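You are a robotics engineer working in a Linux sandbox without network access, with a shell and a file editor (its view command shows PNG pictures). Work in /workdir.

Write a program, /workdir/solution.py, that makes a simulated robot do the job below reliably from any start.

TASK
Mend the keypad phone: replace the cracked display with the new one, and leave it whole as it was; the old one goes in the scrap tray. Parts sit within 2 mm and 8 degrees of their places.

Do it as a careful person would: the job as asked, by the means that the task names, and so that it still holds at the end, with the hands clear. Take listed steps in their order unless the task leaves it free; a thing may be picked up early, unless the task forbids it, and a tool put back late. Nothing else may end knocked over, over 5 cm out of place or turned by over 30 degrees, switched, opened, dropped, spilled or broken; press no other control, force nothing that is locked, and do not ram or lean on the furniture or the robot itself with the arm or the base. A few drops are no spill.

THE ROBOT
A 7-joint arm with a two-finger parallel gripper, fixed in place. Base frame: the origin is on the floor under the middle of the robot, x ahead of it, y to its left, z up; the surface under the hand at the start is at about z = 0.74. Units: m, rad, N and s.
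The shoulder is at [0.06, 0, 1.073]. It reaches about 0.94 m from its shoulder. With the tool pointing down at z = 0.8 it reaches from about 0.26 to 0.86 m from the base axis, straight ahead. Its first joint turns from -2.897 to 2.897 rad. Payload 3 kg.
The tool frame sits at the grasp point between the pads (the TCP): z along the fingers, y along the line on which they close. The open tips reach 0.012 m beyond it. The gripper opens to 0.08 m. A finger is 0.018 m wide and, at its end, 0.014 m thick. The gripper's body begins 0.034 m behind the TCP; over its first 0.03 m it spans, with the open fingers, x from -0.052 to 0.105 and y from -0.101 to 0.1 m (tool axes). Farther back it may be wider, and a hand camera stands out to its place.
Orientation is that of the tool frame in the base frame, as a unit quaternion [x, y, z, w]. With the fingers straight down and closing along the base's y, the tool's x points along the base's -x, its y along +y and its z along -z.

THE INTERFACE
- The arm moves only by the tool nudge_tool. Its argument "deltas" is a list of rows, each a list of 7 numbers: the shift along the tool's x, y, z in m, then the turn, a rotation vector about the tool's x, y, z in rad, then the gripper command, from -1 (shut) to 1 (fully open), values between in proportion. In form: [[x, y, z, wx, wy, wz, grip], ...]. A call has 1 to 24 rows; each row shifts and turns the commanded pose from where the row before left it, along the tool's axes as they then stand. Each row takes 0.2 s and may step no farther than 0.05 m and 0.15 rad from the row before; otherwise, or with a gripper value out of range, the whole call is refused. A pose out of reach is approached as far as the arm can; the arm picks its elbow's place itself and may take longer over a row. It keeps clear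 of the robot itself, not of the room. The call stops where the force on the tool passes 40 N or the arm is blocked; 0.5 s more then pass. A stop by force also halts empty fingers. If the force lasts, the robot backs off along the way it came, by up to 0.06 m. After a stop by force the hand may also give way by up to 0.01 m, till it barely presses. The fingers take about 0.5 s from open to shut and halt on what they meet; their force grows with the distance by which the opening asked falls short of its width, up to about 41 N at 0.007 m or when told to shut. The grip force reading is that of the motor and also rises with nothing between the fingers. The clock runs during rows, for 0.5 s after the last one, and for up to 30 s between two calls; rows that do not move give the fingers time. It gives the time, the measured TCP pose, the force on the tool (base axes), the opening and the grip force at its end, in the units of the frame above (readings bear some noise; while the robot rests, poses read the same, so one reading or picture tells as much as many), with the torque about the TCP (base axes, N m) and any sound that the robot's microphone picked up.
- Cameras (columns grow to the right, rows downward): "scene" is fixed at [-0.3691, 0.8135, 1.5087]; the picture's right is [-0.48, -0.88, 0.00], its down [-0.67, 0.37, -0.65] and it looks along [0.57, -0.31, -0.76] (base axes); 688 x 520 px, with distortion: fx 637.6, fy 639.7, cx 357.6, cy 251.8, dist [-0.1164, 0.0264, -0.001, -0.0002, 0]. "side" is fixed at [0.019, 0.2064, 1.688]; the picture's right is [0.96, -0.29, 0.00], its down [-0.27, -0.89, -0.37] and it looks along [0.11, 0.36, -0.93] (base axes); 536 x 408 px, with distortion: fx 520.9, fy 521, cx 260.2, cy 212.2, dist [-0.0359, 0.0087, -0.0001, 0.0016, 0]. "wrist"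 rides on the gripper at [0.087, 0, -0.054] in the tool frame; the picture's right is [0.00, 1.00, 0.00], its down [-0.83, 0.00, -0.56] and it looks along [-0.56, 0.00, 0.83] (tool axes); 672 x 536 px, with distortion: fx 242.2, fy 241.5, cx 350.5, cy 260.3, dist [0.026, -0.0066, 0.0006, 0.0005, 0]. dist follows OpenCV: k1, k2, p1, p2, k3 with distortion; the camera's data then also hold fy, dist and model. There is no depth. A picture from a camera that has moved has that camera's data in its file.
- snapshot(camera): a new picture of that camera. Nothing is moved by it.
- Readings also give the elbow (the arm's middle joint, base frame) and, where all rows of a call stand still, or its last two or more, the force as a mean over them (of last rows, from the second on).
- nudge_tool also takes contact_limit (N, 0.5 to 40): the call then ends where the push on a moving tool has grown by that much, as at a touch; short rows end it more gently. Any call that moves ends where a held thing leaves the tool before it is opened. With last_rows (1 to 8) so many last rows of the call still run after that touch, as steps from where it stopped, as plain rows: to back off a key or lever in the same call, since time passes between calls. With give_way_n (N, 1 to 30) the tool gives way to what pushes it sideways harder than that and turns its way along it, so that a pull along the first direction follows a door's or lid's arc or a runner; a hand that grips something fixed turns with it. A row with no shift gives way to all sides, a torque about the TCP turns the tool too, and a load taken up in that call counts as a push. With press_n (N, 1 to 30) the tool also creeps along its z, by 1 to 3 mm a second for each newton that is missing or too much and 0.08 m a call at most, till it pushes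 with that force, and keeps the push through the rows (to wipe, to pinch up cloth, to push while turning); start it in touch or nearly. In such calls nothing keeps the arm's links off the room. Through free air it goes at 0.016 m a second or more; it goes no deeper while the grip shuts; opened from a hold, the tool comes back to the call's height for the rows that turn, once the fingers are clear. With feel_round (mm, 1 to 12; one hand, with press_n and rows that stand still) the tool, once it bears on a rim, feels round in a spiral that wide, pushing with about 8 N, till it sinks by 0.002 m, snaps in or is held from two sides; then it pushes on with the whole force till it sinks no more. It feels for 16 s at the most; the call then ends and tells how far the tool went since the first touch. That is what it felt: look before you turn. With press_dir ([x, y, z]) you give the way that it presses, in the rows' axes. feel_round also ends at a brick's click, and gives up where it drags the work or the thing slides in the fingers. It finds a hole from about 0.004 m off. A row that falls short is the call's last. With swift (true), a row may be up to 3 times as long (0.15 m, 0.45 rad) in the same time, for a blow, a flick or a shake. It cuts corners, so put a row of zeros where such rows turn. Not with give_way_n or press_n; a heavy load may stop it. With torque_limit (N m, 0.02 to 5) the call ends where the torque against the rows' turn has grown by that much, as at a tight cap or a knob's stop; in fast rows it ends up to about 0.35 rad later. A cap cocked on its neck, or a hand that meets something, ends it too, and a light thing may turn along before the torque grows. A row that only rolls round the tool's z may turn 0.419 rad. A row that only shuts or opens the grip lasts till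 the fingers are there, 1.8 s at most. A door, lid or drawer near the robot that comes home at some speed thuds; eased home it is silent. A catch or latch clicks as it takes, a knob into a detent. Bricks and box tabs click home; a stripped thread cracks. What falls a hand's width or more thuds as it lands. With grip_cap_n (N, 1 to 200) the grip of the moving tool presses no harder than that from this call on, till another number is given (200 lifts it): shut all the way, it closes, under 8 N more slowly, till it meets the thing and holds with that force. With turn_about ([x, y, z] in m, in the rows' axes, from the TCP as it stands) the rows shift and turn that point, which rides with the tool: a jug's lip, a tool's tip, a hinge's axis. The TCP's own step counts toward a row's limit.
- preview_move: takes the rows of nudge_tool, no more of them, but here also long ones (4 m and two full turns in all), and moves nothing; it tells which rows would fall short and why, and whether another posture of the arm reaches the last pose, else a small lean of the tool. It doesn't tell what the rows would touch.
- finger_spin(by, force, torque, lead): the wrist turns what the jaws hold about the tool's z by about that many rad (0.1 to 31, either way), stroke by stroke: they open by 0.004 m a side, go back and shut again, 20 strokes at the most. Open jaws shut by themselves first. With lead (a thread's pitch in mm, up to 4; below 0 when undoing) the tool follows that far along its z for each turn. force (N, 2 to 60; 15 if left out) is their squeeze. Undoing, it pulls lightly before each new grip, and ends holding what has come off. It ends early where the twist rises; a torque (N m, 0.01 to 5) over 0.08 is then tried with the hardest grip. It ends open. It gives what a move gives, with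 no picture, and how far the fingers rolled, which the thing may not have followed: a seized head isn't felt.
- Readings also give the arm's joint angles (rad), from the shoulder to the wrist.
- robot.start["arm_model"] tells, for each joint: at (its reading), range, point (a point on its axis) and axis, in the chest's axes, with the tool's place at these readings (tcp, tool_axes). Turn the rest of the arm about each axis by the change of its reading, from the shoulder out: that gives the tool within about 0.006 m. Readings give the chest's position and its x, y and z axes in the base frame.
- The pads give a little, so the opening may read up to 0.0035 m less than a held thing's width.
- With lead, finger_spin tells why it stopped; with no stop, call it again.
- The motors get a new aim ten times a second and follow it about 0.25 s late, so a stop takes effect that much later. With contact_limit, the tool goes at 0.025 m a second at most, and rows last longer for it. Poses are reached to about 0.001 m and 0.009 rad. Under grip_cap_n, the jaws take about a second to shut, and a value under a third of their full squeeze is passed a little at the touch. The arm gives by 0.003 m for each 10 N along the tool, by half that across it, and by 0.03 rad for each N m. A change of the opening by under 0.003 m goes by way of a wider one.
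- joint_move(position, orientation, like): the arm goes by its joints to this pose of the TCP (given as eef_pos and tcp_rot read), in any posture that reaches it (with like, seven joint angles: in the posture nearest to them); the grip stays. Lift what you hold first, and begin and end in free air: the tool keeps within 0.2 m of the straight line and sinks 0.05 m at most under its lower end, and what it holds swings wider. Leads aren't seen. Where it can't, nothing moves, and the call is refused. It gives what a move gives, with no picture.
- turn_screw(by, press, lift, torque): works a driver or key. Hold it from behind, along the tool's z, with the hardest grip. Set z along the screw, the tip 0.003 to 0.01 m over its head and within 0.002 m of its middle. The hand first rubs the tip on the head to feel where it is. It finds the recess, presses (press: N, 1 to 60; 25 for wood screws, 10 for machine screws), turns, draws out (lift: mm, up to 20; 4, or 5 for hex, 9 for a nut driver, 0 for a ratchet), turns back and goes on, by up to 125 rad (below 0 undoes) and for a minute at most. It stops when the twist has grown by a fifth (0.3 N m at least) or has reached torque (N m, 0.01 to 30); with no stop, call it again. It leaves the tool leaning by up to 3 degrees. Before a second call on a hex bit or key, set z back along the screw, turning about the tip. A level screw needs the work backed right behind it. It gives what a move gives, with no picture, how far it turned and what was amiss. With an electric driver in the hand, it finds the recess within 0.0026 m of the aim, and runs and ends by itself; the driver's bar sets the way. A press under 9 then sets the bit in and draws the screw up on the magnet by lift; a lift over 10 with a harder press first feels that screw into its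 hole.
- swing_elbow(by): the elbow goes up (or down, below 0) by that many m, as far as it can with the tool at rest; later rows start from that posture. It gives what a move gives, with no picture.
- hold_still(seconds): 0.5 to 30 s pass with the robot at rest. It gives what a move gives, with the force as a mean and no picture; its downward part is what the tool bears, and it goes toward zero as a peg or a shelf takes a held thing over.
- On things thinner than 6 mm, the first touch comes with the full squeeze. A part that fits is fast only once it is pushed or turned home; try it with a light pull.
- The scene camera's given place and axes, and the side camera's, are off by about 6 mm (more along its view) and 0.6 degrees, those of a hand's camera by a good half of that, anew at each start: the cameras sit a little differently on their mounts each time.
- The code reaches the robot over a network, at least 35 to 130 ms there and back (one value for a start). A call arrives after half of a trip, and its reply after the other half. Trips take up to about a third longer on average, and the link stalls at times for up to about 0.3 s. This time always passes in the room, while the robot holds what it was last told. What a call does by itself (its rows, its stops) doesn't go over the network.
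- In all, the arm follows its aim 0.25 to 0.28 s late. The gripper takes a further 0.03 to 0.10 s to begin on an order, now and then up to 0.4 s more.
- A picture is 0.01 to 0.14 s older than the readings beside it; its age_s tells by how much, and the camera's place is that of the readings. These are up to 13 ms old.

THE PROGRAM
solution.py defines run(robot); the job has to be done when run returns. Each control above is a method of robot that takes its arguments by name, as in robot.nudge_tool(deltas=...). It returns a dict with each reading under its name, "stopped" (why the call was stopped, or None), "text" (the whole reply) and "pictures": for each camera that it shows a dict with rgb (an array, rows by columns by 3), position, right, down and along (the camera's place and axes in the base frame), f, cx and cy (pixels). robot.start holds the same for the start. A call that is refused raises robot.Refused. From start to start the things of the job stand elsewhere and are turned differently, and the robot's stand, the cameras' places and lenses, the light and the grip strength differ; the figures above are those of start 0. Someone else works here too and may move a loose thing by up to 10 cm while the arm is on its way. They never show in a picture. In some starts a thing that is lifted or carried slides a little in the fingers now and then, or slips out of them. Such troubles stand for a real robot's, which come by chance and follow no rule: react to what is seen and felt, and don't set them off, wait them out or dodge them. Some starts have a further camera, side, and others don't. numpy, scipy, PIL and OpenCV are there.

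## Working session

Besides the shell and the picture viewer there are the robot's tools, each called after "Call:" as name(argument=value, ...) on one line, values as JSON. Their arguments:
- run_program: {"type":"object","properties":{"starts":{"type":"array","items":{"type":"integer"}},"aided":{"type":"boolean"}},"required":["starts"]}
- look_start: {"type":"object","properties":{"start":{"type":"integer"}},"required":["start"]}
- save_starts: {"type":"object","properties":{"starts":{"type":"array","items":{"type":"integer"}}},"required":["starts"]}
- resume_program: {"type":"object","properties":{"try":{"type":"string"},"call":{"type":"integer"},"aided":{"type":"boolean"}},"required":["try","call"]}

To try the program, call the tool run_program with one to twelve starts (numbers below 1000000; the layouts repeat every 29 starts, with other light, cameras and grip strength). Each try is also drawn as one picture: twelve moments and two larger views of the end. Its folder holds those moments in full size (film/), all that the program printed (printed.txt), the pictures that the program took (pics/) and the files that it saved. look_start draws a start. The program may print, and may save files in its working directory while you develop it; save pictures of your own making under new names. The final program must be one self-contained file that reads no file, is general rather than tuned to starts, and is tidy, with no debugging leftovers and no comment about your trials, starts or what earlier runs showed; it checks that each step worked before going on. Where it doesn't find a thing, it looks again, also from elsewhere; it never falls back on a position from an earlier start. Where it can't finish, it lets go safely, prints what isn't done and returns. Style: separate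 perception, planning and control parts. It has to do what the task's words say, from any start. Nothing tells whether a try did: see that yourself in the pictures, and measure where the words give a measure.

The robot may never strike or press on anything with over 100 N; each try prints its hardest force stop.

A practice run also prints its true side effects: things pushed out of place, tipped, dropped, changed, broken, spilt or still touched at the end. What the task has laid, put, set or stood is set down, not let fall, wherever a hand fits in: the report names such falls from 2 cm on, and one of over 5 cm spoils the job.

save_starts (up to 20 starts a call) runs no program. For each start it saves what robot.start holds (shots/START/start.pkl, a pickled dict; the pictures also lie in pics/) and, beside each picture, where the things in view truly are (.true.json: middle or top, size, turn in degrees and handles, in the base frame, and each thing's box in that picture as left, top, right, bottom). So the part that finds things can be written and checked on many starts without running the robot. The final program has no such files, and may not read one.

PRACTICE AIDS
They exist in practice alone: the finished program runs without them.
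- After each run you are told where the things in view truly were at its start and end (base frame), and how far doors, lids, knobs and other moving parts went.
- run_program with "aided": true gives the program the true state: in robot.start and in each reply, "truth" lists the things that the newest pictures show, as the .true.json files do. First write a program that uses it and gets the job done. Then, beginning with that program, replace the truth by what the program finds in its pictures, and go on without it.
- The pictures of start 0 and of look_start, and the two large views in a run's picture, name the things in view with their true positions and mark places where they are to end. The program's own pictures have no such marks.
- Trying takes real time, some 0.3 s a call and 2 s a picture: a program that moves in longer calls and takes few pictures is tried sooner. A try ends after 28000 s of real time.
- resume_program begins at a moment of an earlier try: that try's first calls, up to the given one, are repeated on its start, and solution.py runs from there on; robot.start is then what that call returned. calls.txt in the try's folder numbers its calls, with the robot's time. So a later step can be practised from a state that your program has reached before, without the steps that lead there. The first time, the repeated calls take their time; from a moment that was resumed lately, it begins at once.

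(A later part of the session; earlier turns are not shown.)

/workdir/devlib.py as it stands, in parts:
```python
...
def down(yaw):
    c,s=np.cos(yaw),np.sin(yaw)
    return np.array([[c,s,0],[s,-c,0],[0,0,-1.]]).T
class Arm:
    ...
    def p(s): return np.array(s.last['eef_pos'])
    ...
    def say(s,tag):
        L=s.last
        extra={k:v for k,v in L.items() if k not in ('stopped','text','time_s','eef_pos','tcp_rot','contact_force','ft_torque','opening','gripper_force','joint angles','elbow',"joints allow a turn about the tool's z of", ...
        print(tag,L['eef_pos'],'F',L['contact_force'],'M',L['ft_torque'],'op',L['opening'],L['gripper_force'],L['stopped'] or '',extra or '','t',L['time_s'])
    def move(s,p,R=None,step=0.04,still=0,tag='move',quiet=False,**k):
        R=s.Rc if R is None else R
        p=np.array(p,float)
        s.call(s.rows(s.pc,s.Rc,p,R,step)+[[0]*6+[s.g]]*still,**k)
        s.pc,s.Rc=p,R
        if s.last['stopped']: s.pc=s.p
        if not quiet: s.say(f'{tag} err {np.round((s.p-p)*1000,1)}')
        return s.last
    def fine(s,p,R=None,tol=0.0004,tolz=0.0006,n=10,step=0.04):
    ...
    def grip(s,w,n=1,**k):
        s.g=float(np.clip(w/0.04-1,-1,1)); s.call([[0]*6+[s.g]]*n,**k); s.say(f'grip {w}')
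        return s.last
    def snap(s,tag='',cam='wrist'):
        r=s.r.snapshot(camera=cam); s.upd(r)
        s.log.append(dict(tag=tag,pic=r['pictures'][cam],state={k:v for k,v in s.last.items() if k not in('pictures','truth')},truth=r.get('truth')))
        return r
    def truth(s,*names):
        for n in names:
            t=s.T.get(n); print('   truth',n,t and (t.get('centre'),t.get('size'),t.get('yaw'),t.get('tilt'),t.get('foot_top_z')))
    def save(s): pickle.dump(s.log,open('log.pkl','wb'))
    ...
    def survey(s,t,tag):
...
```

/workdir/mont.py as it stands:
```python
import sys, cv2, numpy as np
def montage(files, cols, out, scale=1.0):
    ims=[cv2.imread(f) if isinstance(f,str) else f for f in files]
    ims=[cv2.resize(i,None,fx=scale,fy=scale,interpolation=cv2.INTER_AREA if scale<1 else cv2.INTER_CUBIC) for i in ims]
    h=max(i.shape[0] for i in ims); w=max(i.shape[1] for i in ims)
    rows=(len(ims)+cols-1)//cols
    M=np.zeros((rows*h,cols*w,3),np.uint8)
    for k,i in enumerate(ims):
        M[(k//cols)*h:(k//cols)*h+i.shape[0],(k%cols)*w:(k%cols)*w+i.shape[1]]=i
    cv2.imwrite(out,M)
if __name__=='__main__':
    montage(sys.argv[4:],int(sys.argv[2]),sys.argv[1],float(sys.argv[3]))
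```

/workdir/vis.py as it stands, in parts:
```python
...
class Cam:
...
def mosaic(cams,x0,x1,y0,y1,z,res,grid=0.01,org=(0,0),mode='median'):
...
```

Call:
run_program(starts=[0], aided=true)

```text
start 0: the program ran to its end; ended at 105 s after 88 calls; force stops 0; side effects: none; picture: runs/009_start0/film.png
truly, at the start (base frame, m): new display middle [0.197, 0.468, 0.755], turned 8.0 degrees; keypad middle [0.12, 0.572, 0.774], turned 0.0 degrees; menu rocker middle [0.12, 0.588, 0.777], turned 0.0 degrees; display frame middle [0.12, 0.625, 0.773], turned 0.0 degrees; front cover middle [0.12, 0.6, 0.774], turned 0.0 degrees; cracked display middle [0.12, 0.621, 0.772], turned 0.0 degrees; scrap top [0.237, 0.643, 0.744], turned -46.0 degrees; thumb nut middle [-0.193, 0.529, 0.752], turned 180.0 degrees; nylon washer middle [-0.238, 0.481, 0.755], turned 0.0 degrees; thumb nut middle [-0.193, 0.582, 0.752], turned 180.0 degrees; nylon washer middle [-0.238, 0.547, 0.755], turned 0.0 degrees; work rest middle [-0.035, 0.585, 0.75], turned 0.0 degrees; corner block middle [-0.301, 0.48, 0.753], turned 0.0 degrees; thumb nut middle [-0.193, 0.634, 0.752], turned 180.0 degrees; nylon washer middle [-0.238, 0.613, 0.755], turned 0.0 degrees; fittings board middle [-0.25, 0.58, 0.746], turned 0.0 degrees
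truly, at the end (base frame, m): new display middle [0.197, 0.468, 0.755], turned 8.0 degrees; ear speaker middle [0.12, 0.649, 0.774], turned 0.0 degrees; keypad middle [0.12, 0.572, 0.774], turned 0.0 degrees; menu rocker middle [0.12, 0.588, 0.777], turned 0.0 degrees; display frame middle [0.12, 0.625, 0.773], turned 0.0 degrees; front cover middle [0.0, 0.639, 0.757], turned 0.0 degrees; cracked display middle [0.12, 0.621, 0.772], turned 0.0 degrees; scrap top [0.237, 0.643, 0.744], turned -46.0 degrees; work rest middle [-0.035, 0.585, 0.75], turned 0.0 degrees; thumb nut middle [-0.193, 0.634, 0.752], turned 180.0 degrees; thumb nut middle [-0.193, 0.687, 0.752], turned 180.0 degrees; thumb nut middle [-0.193, 0.582, 0.752], turned 180.0 degrees; keypad phone leaflet middle [0.117, 0.846, 0.873], turned -1.0 degrees; thumb nut middle [-0.193, 0.529, 0.752], turned 180.0 degrees; nylon washer middle [-0.238, 0.613, 0.755], turned 0.0 degrees; scrap tray middle [0.237, 0.643, 0.751], turned -46.0 degrees
r [-0.2  0.3 -0.4] [-0.0002, 0.6396, 0.7766] F [-0.2, 0.0, 0.5] M [0.01, 0.01, 0.01] op 0.0496 41.2   t 27.7
move err [ 0.2 -0.3  6.5] [0.0002, 0.639, 0.7665] F [0.0, 0.3, 1.0] M [0.01, -0.02, 0.0] op 0.0496 40.5 stopped in row 13: the force on the tool changed by as much as was asked; the commanded pose now lies on the row's line, as far along as the tool got {'stopped in row 13': "the force on the tool changed by as much as was asked; the commanded pose now lies on the row's line, as far along as the tool got"} t 30.8
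time_s: 30.8
eef_pos: [0.0002, 0.639, 0.7665]
tcp_rot: [0.708, -0.707, 0.001, 0.001]
contact_force: [0.0, 0.3, 1.0]
ft_torque: [0.01, -0.02, 0.0]
opening: 0.0496
gripper_force: 40.5
joint angles: [1.412, 0.768, 0.26, 1.808, -0.319, 0.609, 0.293]
elbow: [0.0848, 0.2751, 1.2451]
joints allow a turn about the tool's z of: [2.443, -4.363]
chest position: [0.0001, 0.0001, 1.073]
chest axes: [[1.0, 0.0, 0.0], [0.0, 1.0, 0.0], [0.0, 0.0, 1.0]]
stopped in row 13: the force on the tool changed by as much as was asked; the commanded pose now lies on the row's line, as far along as the tool got
   truth front cover ([0.0, 0.639, 0.757], [0.05, 0.116, 0.008], 0.0, 0, [0.753, 0.761])
still [0.0002, 0.639, 0.7665] F [-0.1, -0.4, 0.2] M [-0.01, 0.01, 0.0] op 0.0496 40.8  {'mean force': [-0.05, -0.21, 0.29]} t 32.1
grip 0.066 [0.0002, 0.639, 0.7665] F [-0.1, 0.8, -0.1] M [0.02, 0.03, -0.02] op 0.0657 0.0  {'mean force': [-0.25, 0.16, -0.07]} t 33.3
   truth front cover ([0.0, 0.639, 0.757], [0.05, 0.116, 0.008], 0.0, 0, [0.753, 0.761])
grip 0.08 [-0.0001, 0.6389, 0.8301] F [0.0, 0.4, -1.1] M [0.0, 0.01, -0.01] op 0.0791 0.1  {'mean force': [0.05, 0.09, 0.02]} t 35.4
grip 0.08 [0.1191, 0.5796, 0.8295] F [0.4, 0.1, -0.5] M [-0.04, 0.01, 0.03] op 0.0791 0.0  {'mean force': [-0.15, 0.03, -0.31]} t 59.3
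grip 0.08 [0.1204, 0.6342, 0.8297] F [0.5, -1.1, -0.4] M [0.0, 0.0, 0.03] op 0.0791 0.0  {'mean force': [0.02, 0.0, -0.11]} t 82.5
   truth front cover ([0.0, 0.639, 0.757], [0.05, 0.116, 0.008], 0.0, 0, [0.753, 0.761])
   truth ear speaker ([0.12, 0.649, 0.774], [0.016, 0.009, 0.004], 0.0, 0, [0.772, 0.776])
   truth display frame ([0.12, 0.625, 0.773], [0.039, 0.06, 0.005], 0.0, 0, [0.77, 0.775])
   truth keypad ([0.12, 0.572, 0.774], [0.04, 0.049, 0.008], 0.0, 0, [0.77, 0.778])
   truth menu rocker ([0.12, 0.588, 0.777], [0.015, 0.012, 0.005], 0.0, 0, [0.775, 0.78])
   truth cracked display ([0.12, 0.621, 0.772], [0.036, 0.042, 0.004], 0.0, 0, [0.77, 0.774])
```

```bash
cd /workdir; python3 - <<'E'
from vis import *
from mont import montage
L=pickle.load(open('runs/009_start0/log.pkl','rb')); he=np.load('runs/008_start0/he.npy')
C=[Cam(l['pic'],he) for l in L if l['tag'].startswith('open')]
ims=[mosaic(C,0.09,0.15,0.535,0.665,z,0.000125,org=(0.12,0.6)) for z in (0.770,0.772,0.775,0.778)]
montage(ims,4,'v/a.png')
montage([C[i].rgb[130:350,230:470,::-1] for i in (0,2,4,8,10,12)],3,'v/b.png',2.7)
E
```

```text
(no output)
```

View /workdir/v/a.png

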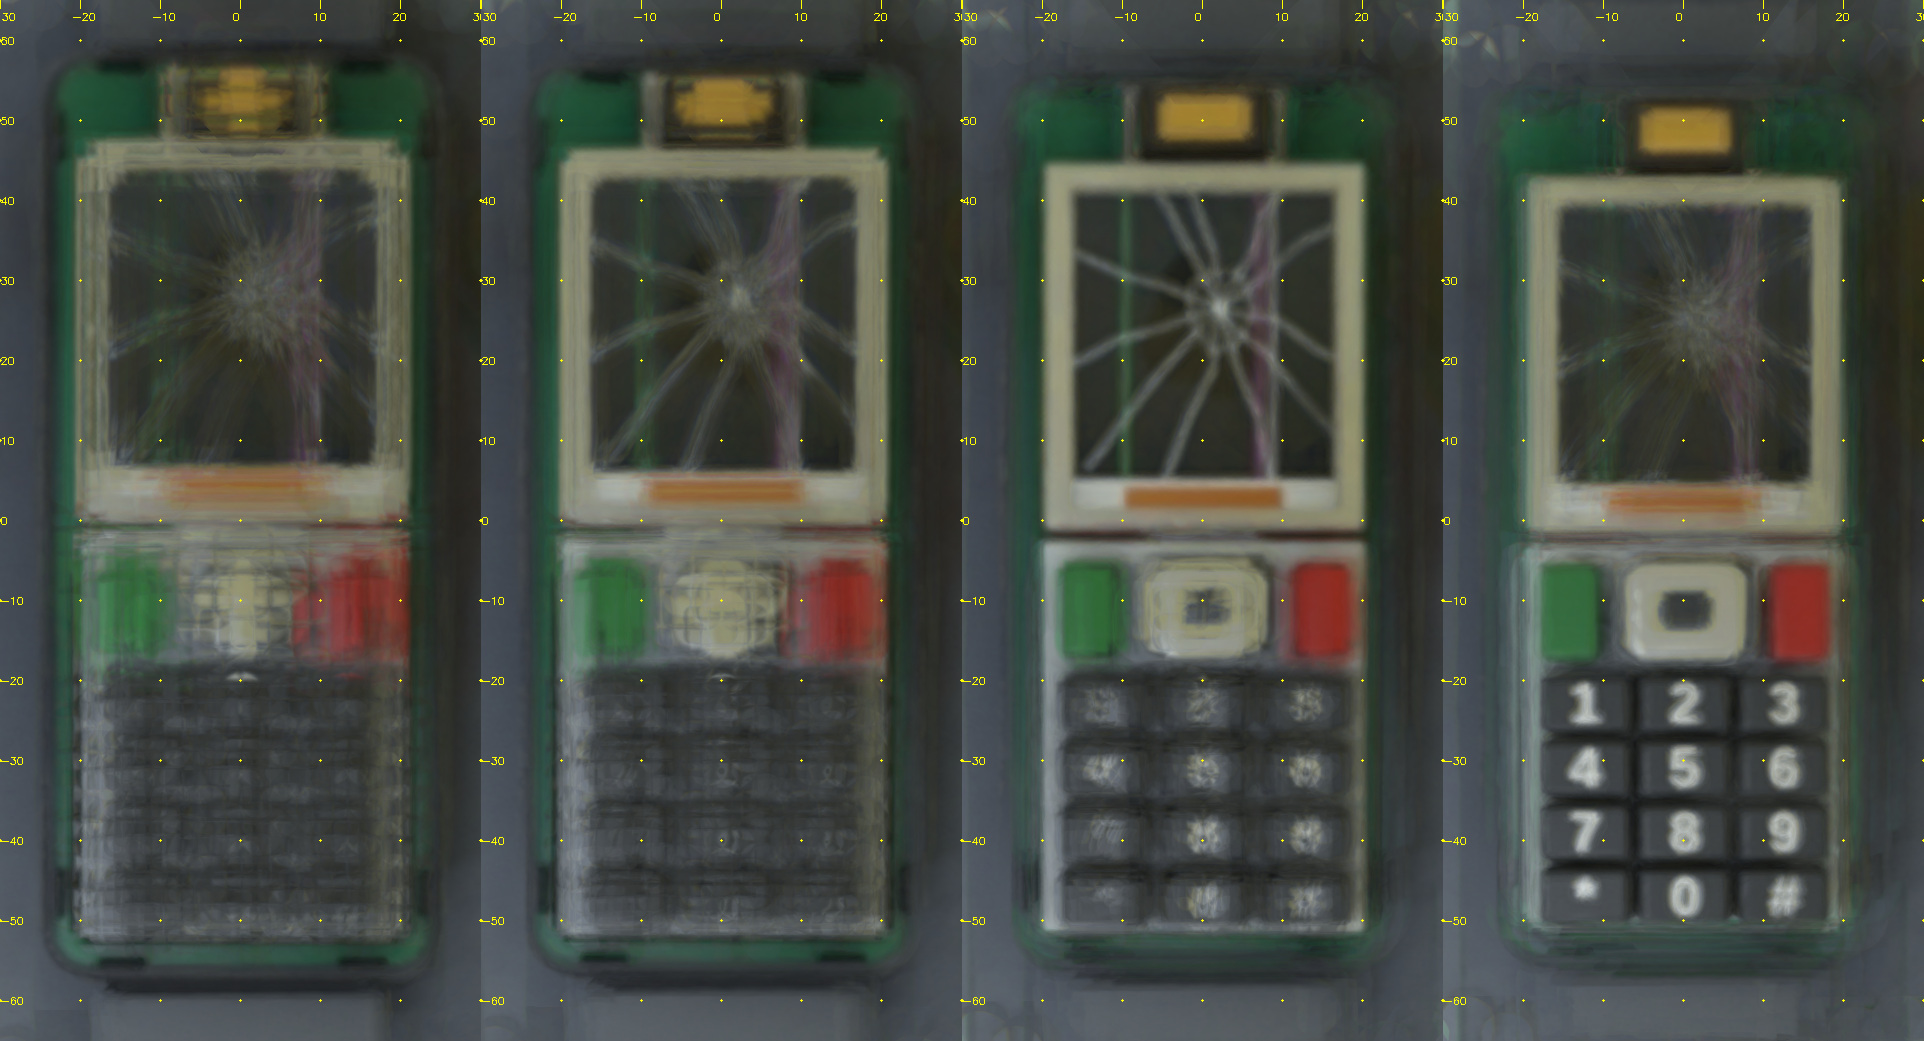

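View /workdir/v/b.png

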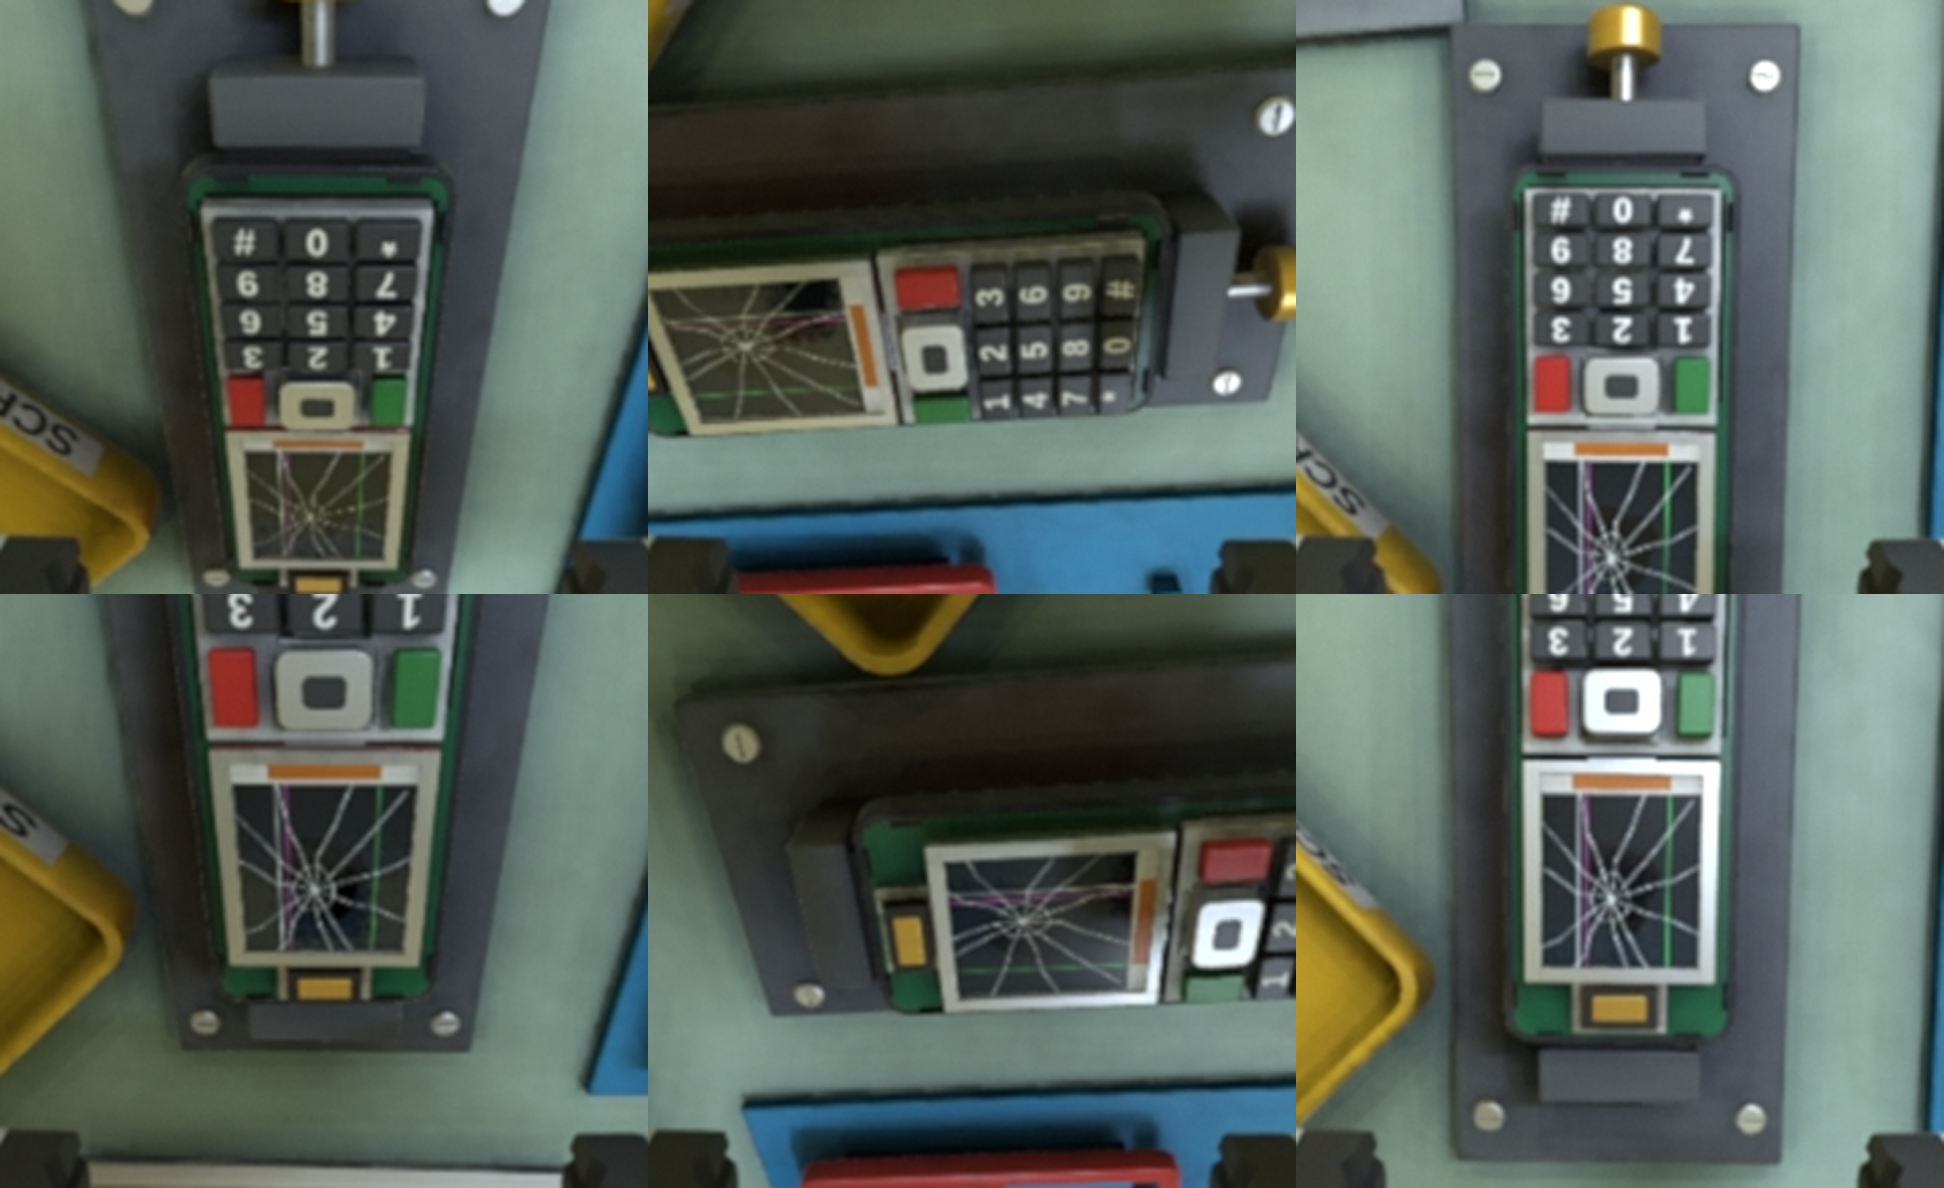

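```bash
cd /workdir; sed -i "s/L\['stopped'\] or '',extra or ''/(L['stopped'] or '')[:40],{k:v for k,v in extra.items() if not k.startswith('stopped')} or ''/" devlib.py; cat > solution.py <<'E'
import sys; sys.path.insert(0,'/workdir')
from devlib import *
def run(robot):
    a=Arm(robot)
    c=np.array([0.12,0.5993,0]); m=c+[-0.155,-0.015,0]
    R=down(-np.pi/2)
    def carry(src,dst,w,names,zdst,tag):
        a.move(src+[0,0,0.82],R,quiet=True)
        a.grip(w+0.006)
        a.fine(src+[0,0,0.787])
        a.move(src+[0,0,0.778],step=0.001,contact_limit=3,tag='touch')
        z=a.p[2]
        a.fine(src+[0,0,z+0.0008],tolz=0.0004)
        a.grip(0,n=5,grip_cap_n=20); a.snap(tag+' gripped')
        for i in range(4): a.move(a.pc+[0,0,0.0015])
        a.snap(tag+' lifted');a.truth(*names)
        a.move(a.pc+[0,0,0.03],step=0.01); a.snap(tag+' held');a.truth(*names)
        a.move(dst+[0,0,0.82],step=0.03)
        a.fine(dst+[0,0,zdst+0.006])
        a.move(dst+[0,0,zdst-0.008],step=0.001,contact_limit=3,tag='set'); a.snap(tag+' down'); a.truth(*names)
        a.grip(w+0.01,n=3); a.snap(tag+' released'); a.truth(*names)
        a.move(dst+[0,0,0.82],step=0.01,quiet=True)
    carry(c+[0,-0.028,0],m+[-0.04,0.092,0],0.040,('keypad','menu rocker'),0.766,'keypad')
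    a.survey(c+[0,0.0,0.775],'no keypad')
    carry(c+[0,0.025,0],m+[-0.04,0.015,0],0.039,('display frame','ear speaker','cracked display'),0.766,'frame')
    a.survey(c+[0,0.02,0.775],'no frame')
    a.survey(m+[-0.04,0.02,0.755],'frame on rest')
    a.save()
E
```

```text
(no output)
```

Call:
resume_program(try="009_start0", call=88, aided=true)

```text
start 0: the program ran to its end; ended at 263 s after 152 calls; force stops 0; side effects: none; picture: runs/010_start0/film.png
truly, at the start (base frame, m): new display middle [0.197, 0.468, 0.755], turned 8.0 degrees; keypad middle [0.12, 0.572, 0.774], turned 0.0 degrees; menu rocker middle [0.12, 0.588, 0.777], turned 0.0 degrees; display frame middle [0.12, 0.625, 0.773], turned 0.0 degrees; front cover middle [0.12, 0.6, 0.774], turned 0.0 degrees; cracked display middle [0.12, 0.621, 0.772], turned 0.0 degrees; scrap top [0.237, 0.643, 0.744], turned -46.0 degrees; thumb nut middle [-0.193, 0.529, 0.752], turned 180.0 degrees; nylon washer middle [-0.238, 0.481, 0.755], turned 0.0 degrees; thumb nut middle [-0.193, 0.582, 0.752], turned 180.0 degrees; nylon washer middle [-0.238, 0.547, 0.755], turned 0.0 degrees; work rest middle [-0.035, 0.585, 0.75], turned 0.0 degrees; corner block middle [-0.301, 0.48, 0.753], turned 0.0 degrees; thumb nut middle [-0.193, 0.634, 0.752], turned 180.0 degrees; nylon washer middle [-0.238, 0.613, 0.755], turned 0.0 degrees; fittings board middle [-0.25, 0.58, 0.746], turned 0.0 degrees
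truly, at the end (base frame, m): new display middle [0.197, 0.468, 0.755], turned 8.0 degrees; ear speaker middle [-0.076, 0.622, 0.758], turned 0.0 degrees; keypad middle [-0.076, 0.677, 0.757], turned 0.0 degrees; menu rocker middle [-0.076, 0.692, 0.76], turned 0.0 degrees; display frame middle [-0.076, 0.599, 0.752], turned 0.0 degrees; front cover middle [0.0, 0.64, 0.757], turned 0.0 degrees; cracked display middle [0.12, 0.621, 0.772], turned 0.0 degrees; scrap top [0.237, 0.643, 0.744], turned -46.0 degrees; work rest middle [-0.035, 0.585, 0.75], turned 0.0 degrees; thumb nut middle [-0.193, 0.582, 0.752], turned 180.0 degrees; thumb nut middle [-0.193, 0.634, 0.752], turned 180.0 degrees; thumb nut middle [-0.193, 0.529, 0.752], turned 180.0 degrees; thumb nut middle [-0.193, 0.687, 0.752], turned 180.0 degrees; nylon washer middle [-0.238, 0.613, 0.755], turned 0.0 degrees; nylon washer middle [-0.238, 0.547, 0.755], turned 0.0 degrees; nylon washer middle [-0.238, 0.679, 0.755], turned 0.0 degrees
ve err [ 0.2  0.5 -1.3] [0.1202, 0.6248, 0.7835] F [0.0, 1.5, -2.4] M [0.01, 0.0, 0.01] op 0.0385 20.4   t 193.8
move err [ 0.2  0.5 -0.4] [0.1202, 0.6248, 0.7859] F [0.7, -0.1, -0.2] M [0.03, 0.0, -0.01] op 0.0385 20.0  {'heard': 'pop'} t 194.5
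move err [0.3 0.3 0.3] [0.1203, 0.6246, 0.7881] F [-0.1, 0.9, -1.0] M [-0.01, -0.04, 0.0] op 0.0385 20.0   t 195.3
move err [0.  0.2 0.9] [0.12, 0.6245, 0.7902] F [0.1, 0.2, 0.3] M [-0.01, 0.02, 0.0] op 0.0385 20.0   t 196.1
   truth display frame ([0.12, 0.624, 0.779], [0.039, 0.06, 0.005], 0.0, 0, [0.777, 0.782])
   truth ear speaker ([0.12, 0.649, 0.781], [0.016, 0.009, 0.004], 0.0, 0, [0.779, 0.783])
   truth cracked display ([0.12, 0.621, 0.772], [0.036, 0.042, 0.004], 0.0, 0, [0.77, 0.774])
move err [ 1.8 -0.   1.3] [0.1218, 0.6243, 0.8206] F [-0.4, 0.0, 0.5] M [-0.02, 0.03, 0.0] op 0.0385 20.4   t 197.4
   truth display frame ([0.122, 0.624, 0.81], [0.039, 0.06, 0.005], 0.0, 0, [0.807, 0.812])
   truth ear speaker ([0.122, 0.648, 0.811], [0.016, 0.009, 0.004], 0.0, 0, [0.809, 0.813])
   truth cracked display ([0.12, 0.621, 0.772], [0.036, 0.042, 0.004], 0.0, 0, [0.77, 0.774])
move err [ 0.4 -0.7 -2.5] [-0.0746, 0.5986, 0.8175] F [0.3, 0.5, 0.1] M [0.02, 0.02, 0.0] op 0.0385 20.3   t 199.6
fine(9) err [-0.7  1.4 -0.4] [-0.0757, 0.6007, 0.7716] F [0.1, 0.9, 0.0] M [-0.02, -0.04, -0.01] op 0.0385 19.7   t 208.7
set err [-0.6 -0.5  8.3] [-0.0756, 0.5988, 0.7663] F [-0.8, -0.2, 0.9] M [-0.01, -0.01, -0.01] op 0.0385 20.2 stopped in row 8: the force on the tool   t 210.9
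   truth display frame ([-0.076, 0.599, 0.755], [0.039, 0.06, 0.005], 0.0, 0, [0.753, 0.758])
   truth ear speaker ([-0.076, 0.623, 0.757], [0.016, 0.009, 0.004], 0.0, 0, [0.755, 0.759])
   truth cracked display ([0.12, 0.621, 0.772], [0.036, 0.042, 0.004], 0.0, 0, [0.77, 0.774])
grip 0.049 [-0.075, 0.5998, 0.7663] F [-0.5, -0.5, -0.5] M [0.0, -0.01, 0.0] op 0.0488 0.0  {'mean force': [0.12, 0.05, 0.11]} t 212.2
   truth display frame ([-0.076, 0.599, 0.752], [0.039, 0.06, 0.005], 0.0, 9, [0.745, 0.76])
   truth ear speaker ([-0.076, 0.622, 0.758], [0.016, 0.009, 0.004], 0.0, 9, [0.755, 0.761])
   truth cracked display ([0.12, 0.621, 0.772], [0.036, 0.042, 0.004], 0.0, 0, [0.77, 0.774])
grip 0.08 [-0.0754, 0.5997, 0.831] F [-0.5, -0.7, 0.2] M [0.05, 0.02, -0.01] op 0.0797 0.0  {'mean force': [0.18, 0.02, -0.1]} t 216.2
grip 0.08 [0.12, 0.6209, 0.8287] F [0.4, 0.3, 0.2] M [0.0, 0.0, -0.02] op 0.0797 0.0  {'mean force': [0.11, 0.32, -0.37]} t 240.1
```

```bash
cd /workdir; d=$(ls -d runs/* | tail -1); echo $d; cut -c1-200 $d/printed.txt | head -32
```

```text
runs/010_start0
grip 0.046 [0.1176, 0.5726, 0.8185] F [0.1, -0.7, -0.5] M [0.0, -0.02, -0.03] op 0.0455 0.1  {'mean force': [0.22, -0.33, -0.3]} t 106.3
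fine(9) err [-0.6 -0.1 -0.5] [0.1194, 0.5712, 0.7865] F [-0.3, -0.4, 0.8] M [-0.01, 0.01, -0.01] op 0.0455 0.1   t 115.3
touch err [ 0.4 -0.7  4.4] [0.1204, 0.5706, 0.7824] F [0.3, -0.3, -0.4] M [-0.02, 0.0, 0.04] op 0.0455 0.1 stopped in row 7: the force on the tool   t 117.2
fine(9) err [-0.1 -0.5  0.2] [0.1199, 0.5708, 0.7834] F [-1.2, 0.4, -0.1] M [-0.02, -0.01, -0.01] op 0.0455 0.0   t 126.2
grip 0 [0.1203, 0.5708, 0.7834] F [2.6, -1.9, 1.7] M [-0.04, 0.04, 0.01] op 0.0425 21.0  {'mean force': [1.53, -0.99, 0.41]} t 128.0
move err [ 0.3 -0.5 -1.3] [0.1203, 0.5708, 0.7834] F [2.5, -0.2, -1.7] M [0.04, 0.02, 0.04] op 0.0425 20.8   t 128.9
move err [ 0.3 -0.5 -2.8] [0.1203, 0.5708, 0.7834] F [4.7, -0.5, -6.3] M [0.0, 0.06, 0.08] op 0.0425 21.5   t 129.7
move err [ 0.3 -0.5 -4.3] [0.1203, 0.5708, 0.7834] F [4.8, 0.0, -7.9] M [0.06, 0.01, 0.07] op 0.0425 21.0   t 130.4
move err [ 0.3 -0.5 -5.8] [0.1203, 0.5708, 0.7834] F [3.4, 4.1, -12.8] M [0.06, 0.0, 0.02] op 0.0425 21.1   t 131.2
   truth keypad ([0.12, 0.572, 0.774], [0.04, 0.049, 0.008], 0.0, 0, [0.77, 0.778])
   truth menu rocker ([0.12, 0.588, 0.777], [0.015, 0.012, 0.005], 0.0, 0, [0.775, 0.78])
move err [-0.9 -0.1  0.6] [0.1191, 0.5712, 0.8198] F [-0.4, -0.1, 0.7] M [-0.01, -0.03, 0.02] op 0.039 18.4   t 132.5
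   truth keypad ([0.119, 0.573, 0.809], [0.04, 0.049, 0.008], 0.0, 0, [0.805, 0.814])
   truth menu rocker ([0.119, 0.588, 0.812], [0.015, 0.012, 0.005], 0.0, 0, [0.81, 0.815])
move err [ 1.1 -1.6 -0.5] [-0.0739, 0.6747, 0.8195] F [0.0, -0.4, 0.1] M [0.05, 0.03, 0.0] op 0.039 18.3   t 134.8
fine(9) err [-0.6 -0.3  0.9] [-0.0756, 0.676, 0.7729] F [-0.8, 0.3, 0.0] M [-0.04, 0.02, -0.01] op 0.039 18.5   t 143.9
set err [-0.5 -1.   9.4] [-0.0755, 0.6753, 0.7674] F [-1.3, 0.1, 0.0] M [-0.01, 0.0, -0.01] op 0.039 18.0 stopped in row 7: the force on the tool   t 146.0
   truth keypad ([-0.076, 0.677, 0.757], [0.04, 0.049, 0.008], 0.0, 0, [0.753, 0.761])
   truth menu rocker ([-0.076, 0.692, 0.76], [0.015, 0.012, 0.005], 0.0, 0, [0.758, 0.763])
grip 0.05 [-0.0754, 0.6753, 0.7674] F [0.1, -1.0, 0.2] M [0.03, 0.01, -0.04] op 0.05 0.0  {'mean force': [0.04, -0.16, -0.08]} t 147.5
   truth keypad ([-0.076, 0.677, 0.757], [0.04, 0.049, 0.008], 0.0, 0, [0.753, 0.761])
   truth menu rocker ([-0.076, 0.692, 0.76], [0.015, 0.012, 0.005], 0.0, 0, [0.758, 0.763])
grip 0.08 [-0.0734, 0.6767, 0.831] F [0.1, 0.2, 0.2] M [0.01, 0.01, -0.01] op 0.0799 0.0  {'mean force': [0.06, -0.08, 0.05]} t 151.3
grip 0.045 [0.12, 0.6242, 0.8189] F [-0.8, -0.2, 0.5] M [-0.01, -0.03, 0.01] op 0.0452 0.0  {'mean force': [0.09, -0.04, -0.12]} t 176.8
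fine(3) err [0.1 0.2 0.1] [0.1201, 0.6245, 0.7871] F [-0.3, 0.2, -0.3] M [0.0, 0.01, 0.01] op 0.0452 0.1   t 180.2
touch err [0.  1.3 4.5] [0.12, 0.6256, 0.7825] F [0.0, -0.1, -0.9] M [0.01, 0.0, 0.0] op 0.0452 0.1 stopped in row 6: the force on the tool   t 181.9
fine(9) err [0.  0.5 0.2] [0.12, 0.6248, 0.7835] F [0.1, 0.4, 0.2] M [0.0, 0.03, -0.01] op 0.0452 0.1   t 190.9
grip 0 [0.1202, 0.6248, 0.7835] F [-0.5, -0.6, -0.2] M [-0.01, -0.03, -0.01] op 0.0385 20.0  {'mean force': [0.13, 0.0, 0.06]} t 192.9
move err [ 0.2  0.5 -1.3] [0.1202, 0.6248, 0.7835] F [0.0, 1.5, -2.4] M [0.01, 0.0, 0.01] op 0.0385 20.4   t 193.8
move err [ 0.2  0.5 -0.4] [0.1202, 0.6248, 0.7859] F [0.7, -0.1, -0.2] M [0.03, 0.0, -0.01] op 0.0385 20.0  {'heard': 'pop'} t 194.5
move err [0.3 0.3 0.3] [0.1203, 0.6246, 0.7881] F [-0.1, 0.9, -1.0] M [-0.01, -0.04, 0.0] op 0.0385 20.0   t 195.3
move err [0.  0.2 0.9] [0.12, 0.6245, 0.7902] F [0.1, 0.2, 0.3] M [-0.01, 0.02, 0.0] op 0.0385 20.0   t 196.1
```

```bash
cd /workdir; python3 - <<'E'
from vis import *
from mont import montage
L=pickle.load(open('runs/010_start0/log.pkl','rb')); he=np.load('runs/008_start0/he.npy')
def cs(t): return [Cam(l['pic'],he) for l in L if l['tag'].startswith(t)]
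ims=[mosaic(cs(t),0.09,0.15,0.535,0.665,z,0.000125,org=(0.12,0.6)) for t,z in (('no keypad',0.770),('no keypad',0.772),('no frame',0.7715),('no frame',0.7742))]
montage(ims,4,'v/a.png')
A=cs('no keypad');B=cs('no frame');D=cs('frame on rest')
montage([c.rgb[130:350,230:470,::-1] for c in (A[0],A[2],B[0],B[2],B[6],D[2])]+[c.rgb[220:440,230:470,::-1] for c in cs('keypad held')+cs('frame held')+cs('frame down')],3,'v/b.png',2.5)
E
```

```text
(no output)
```

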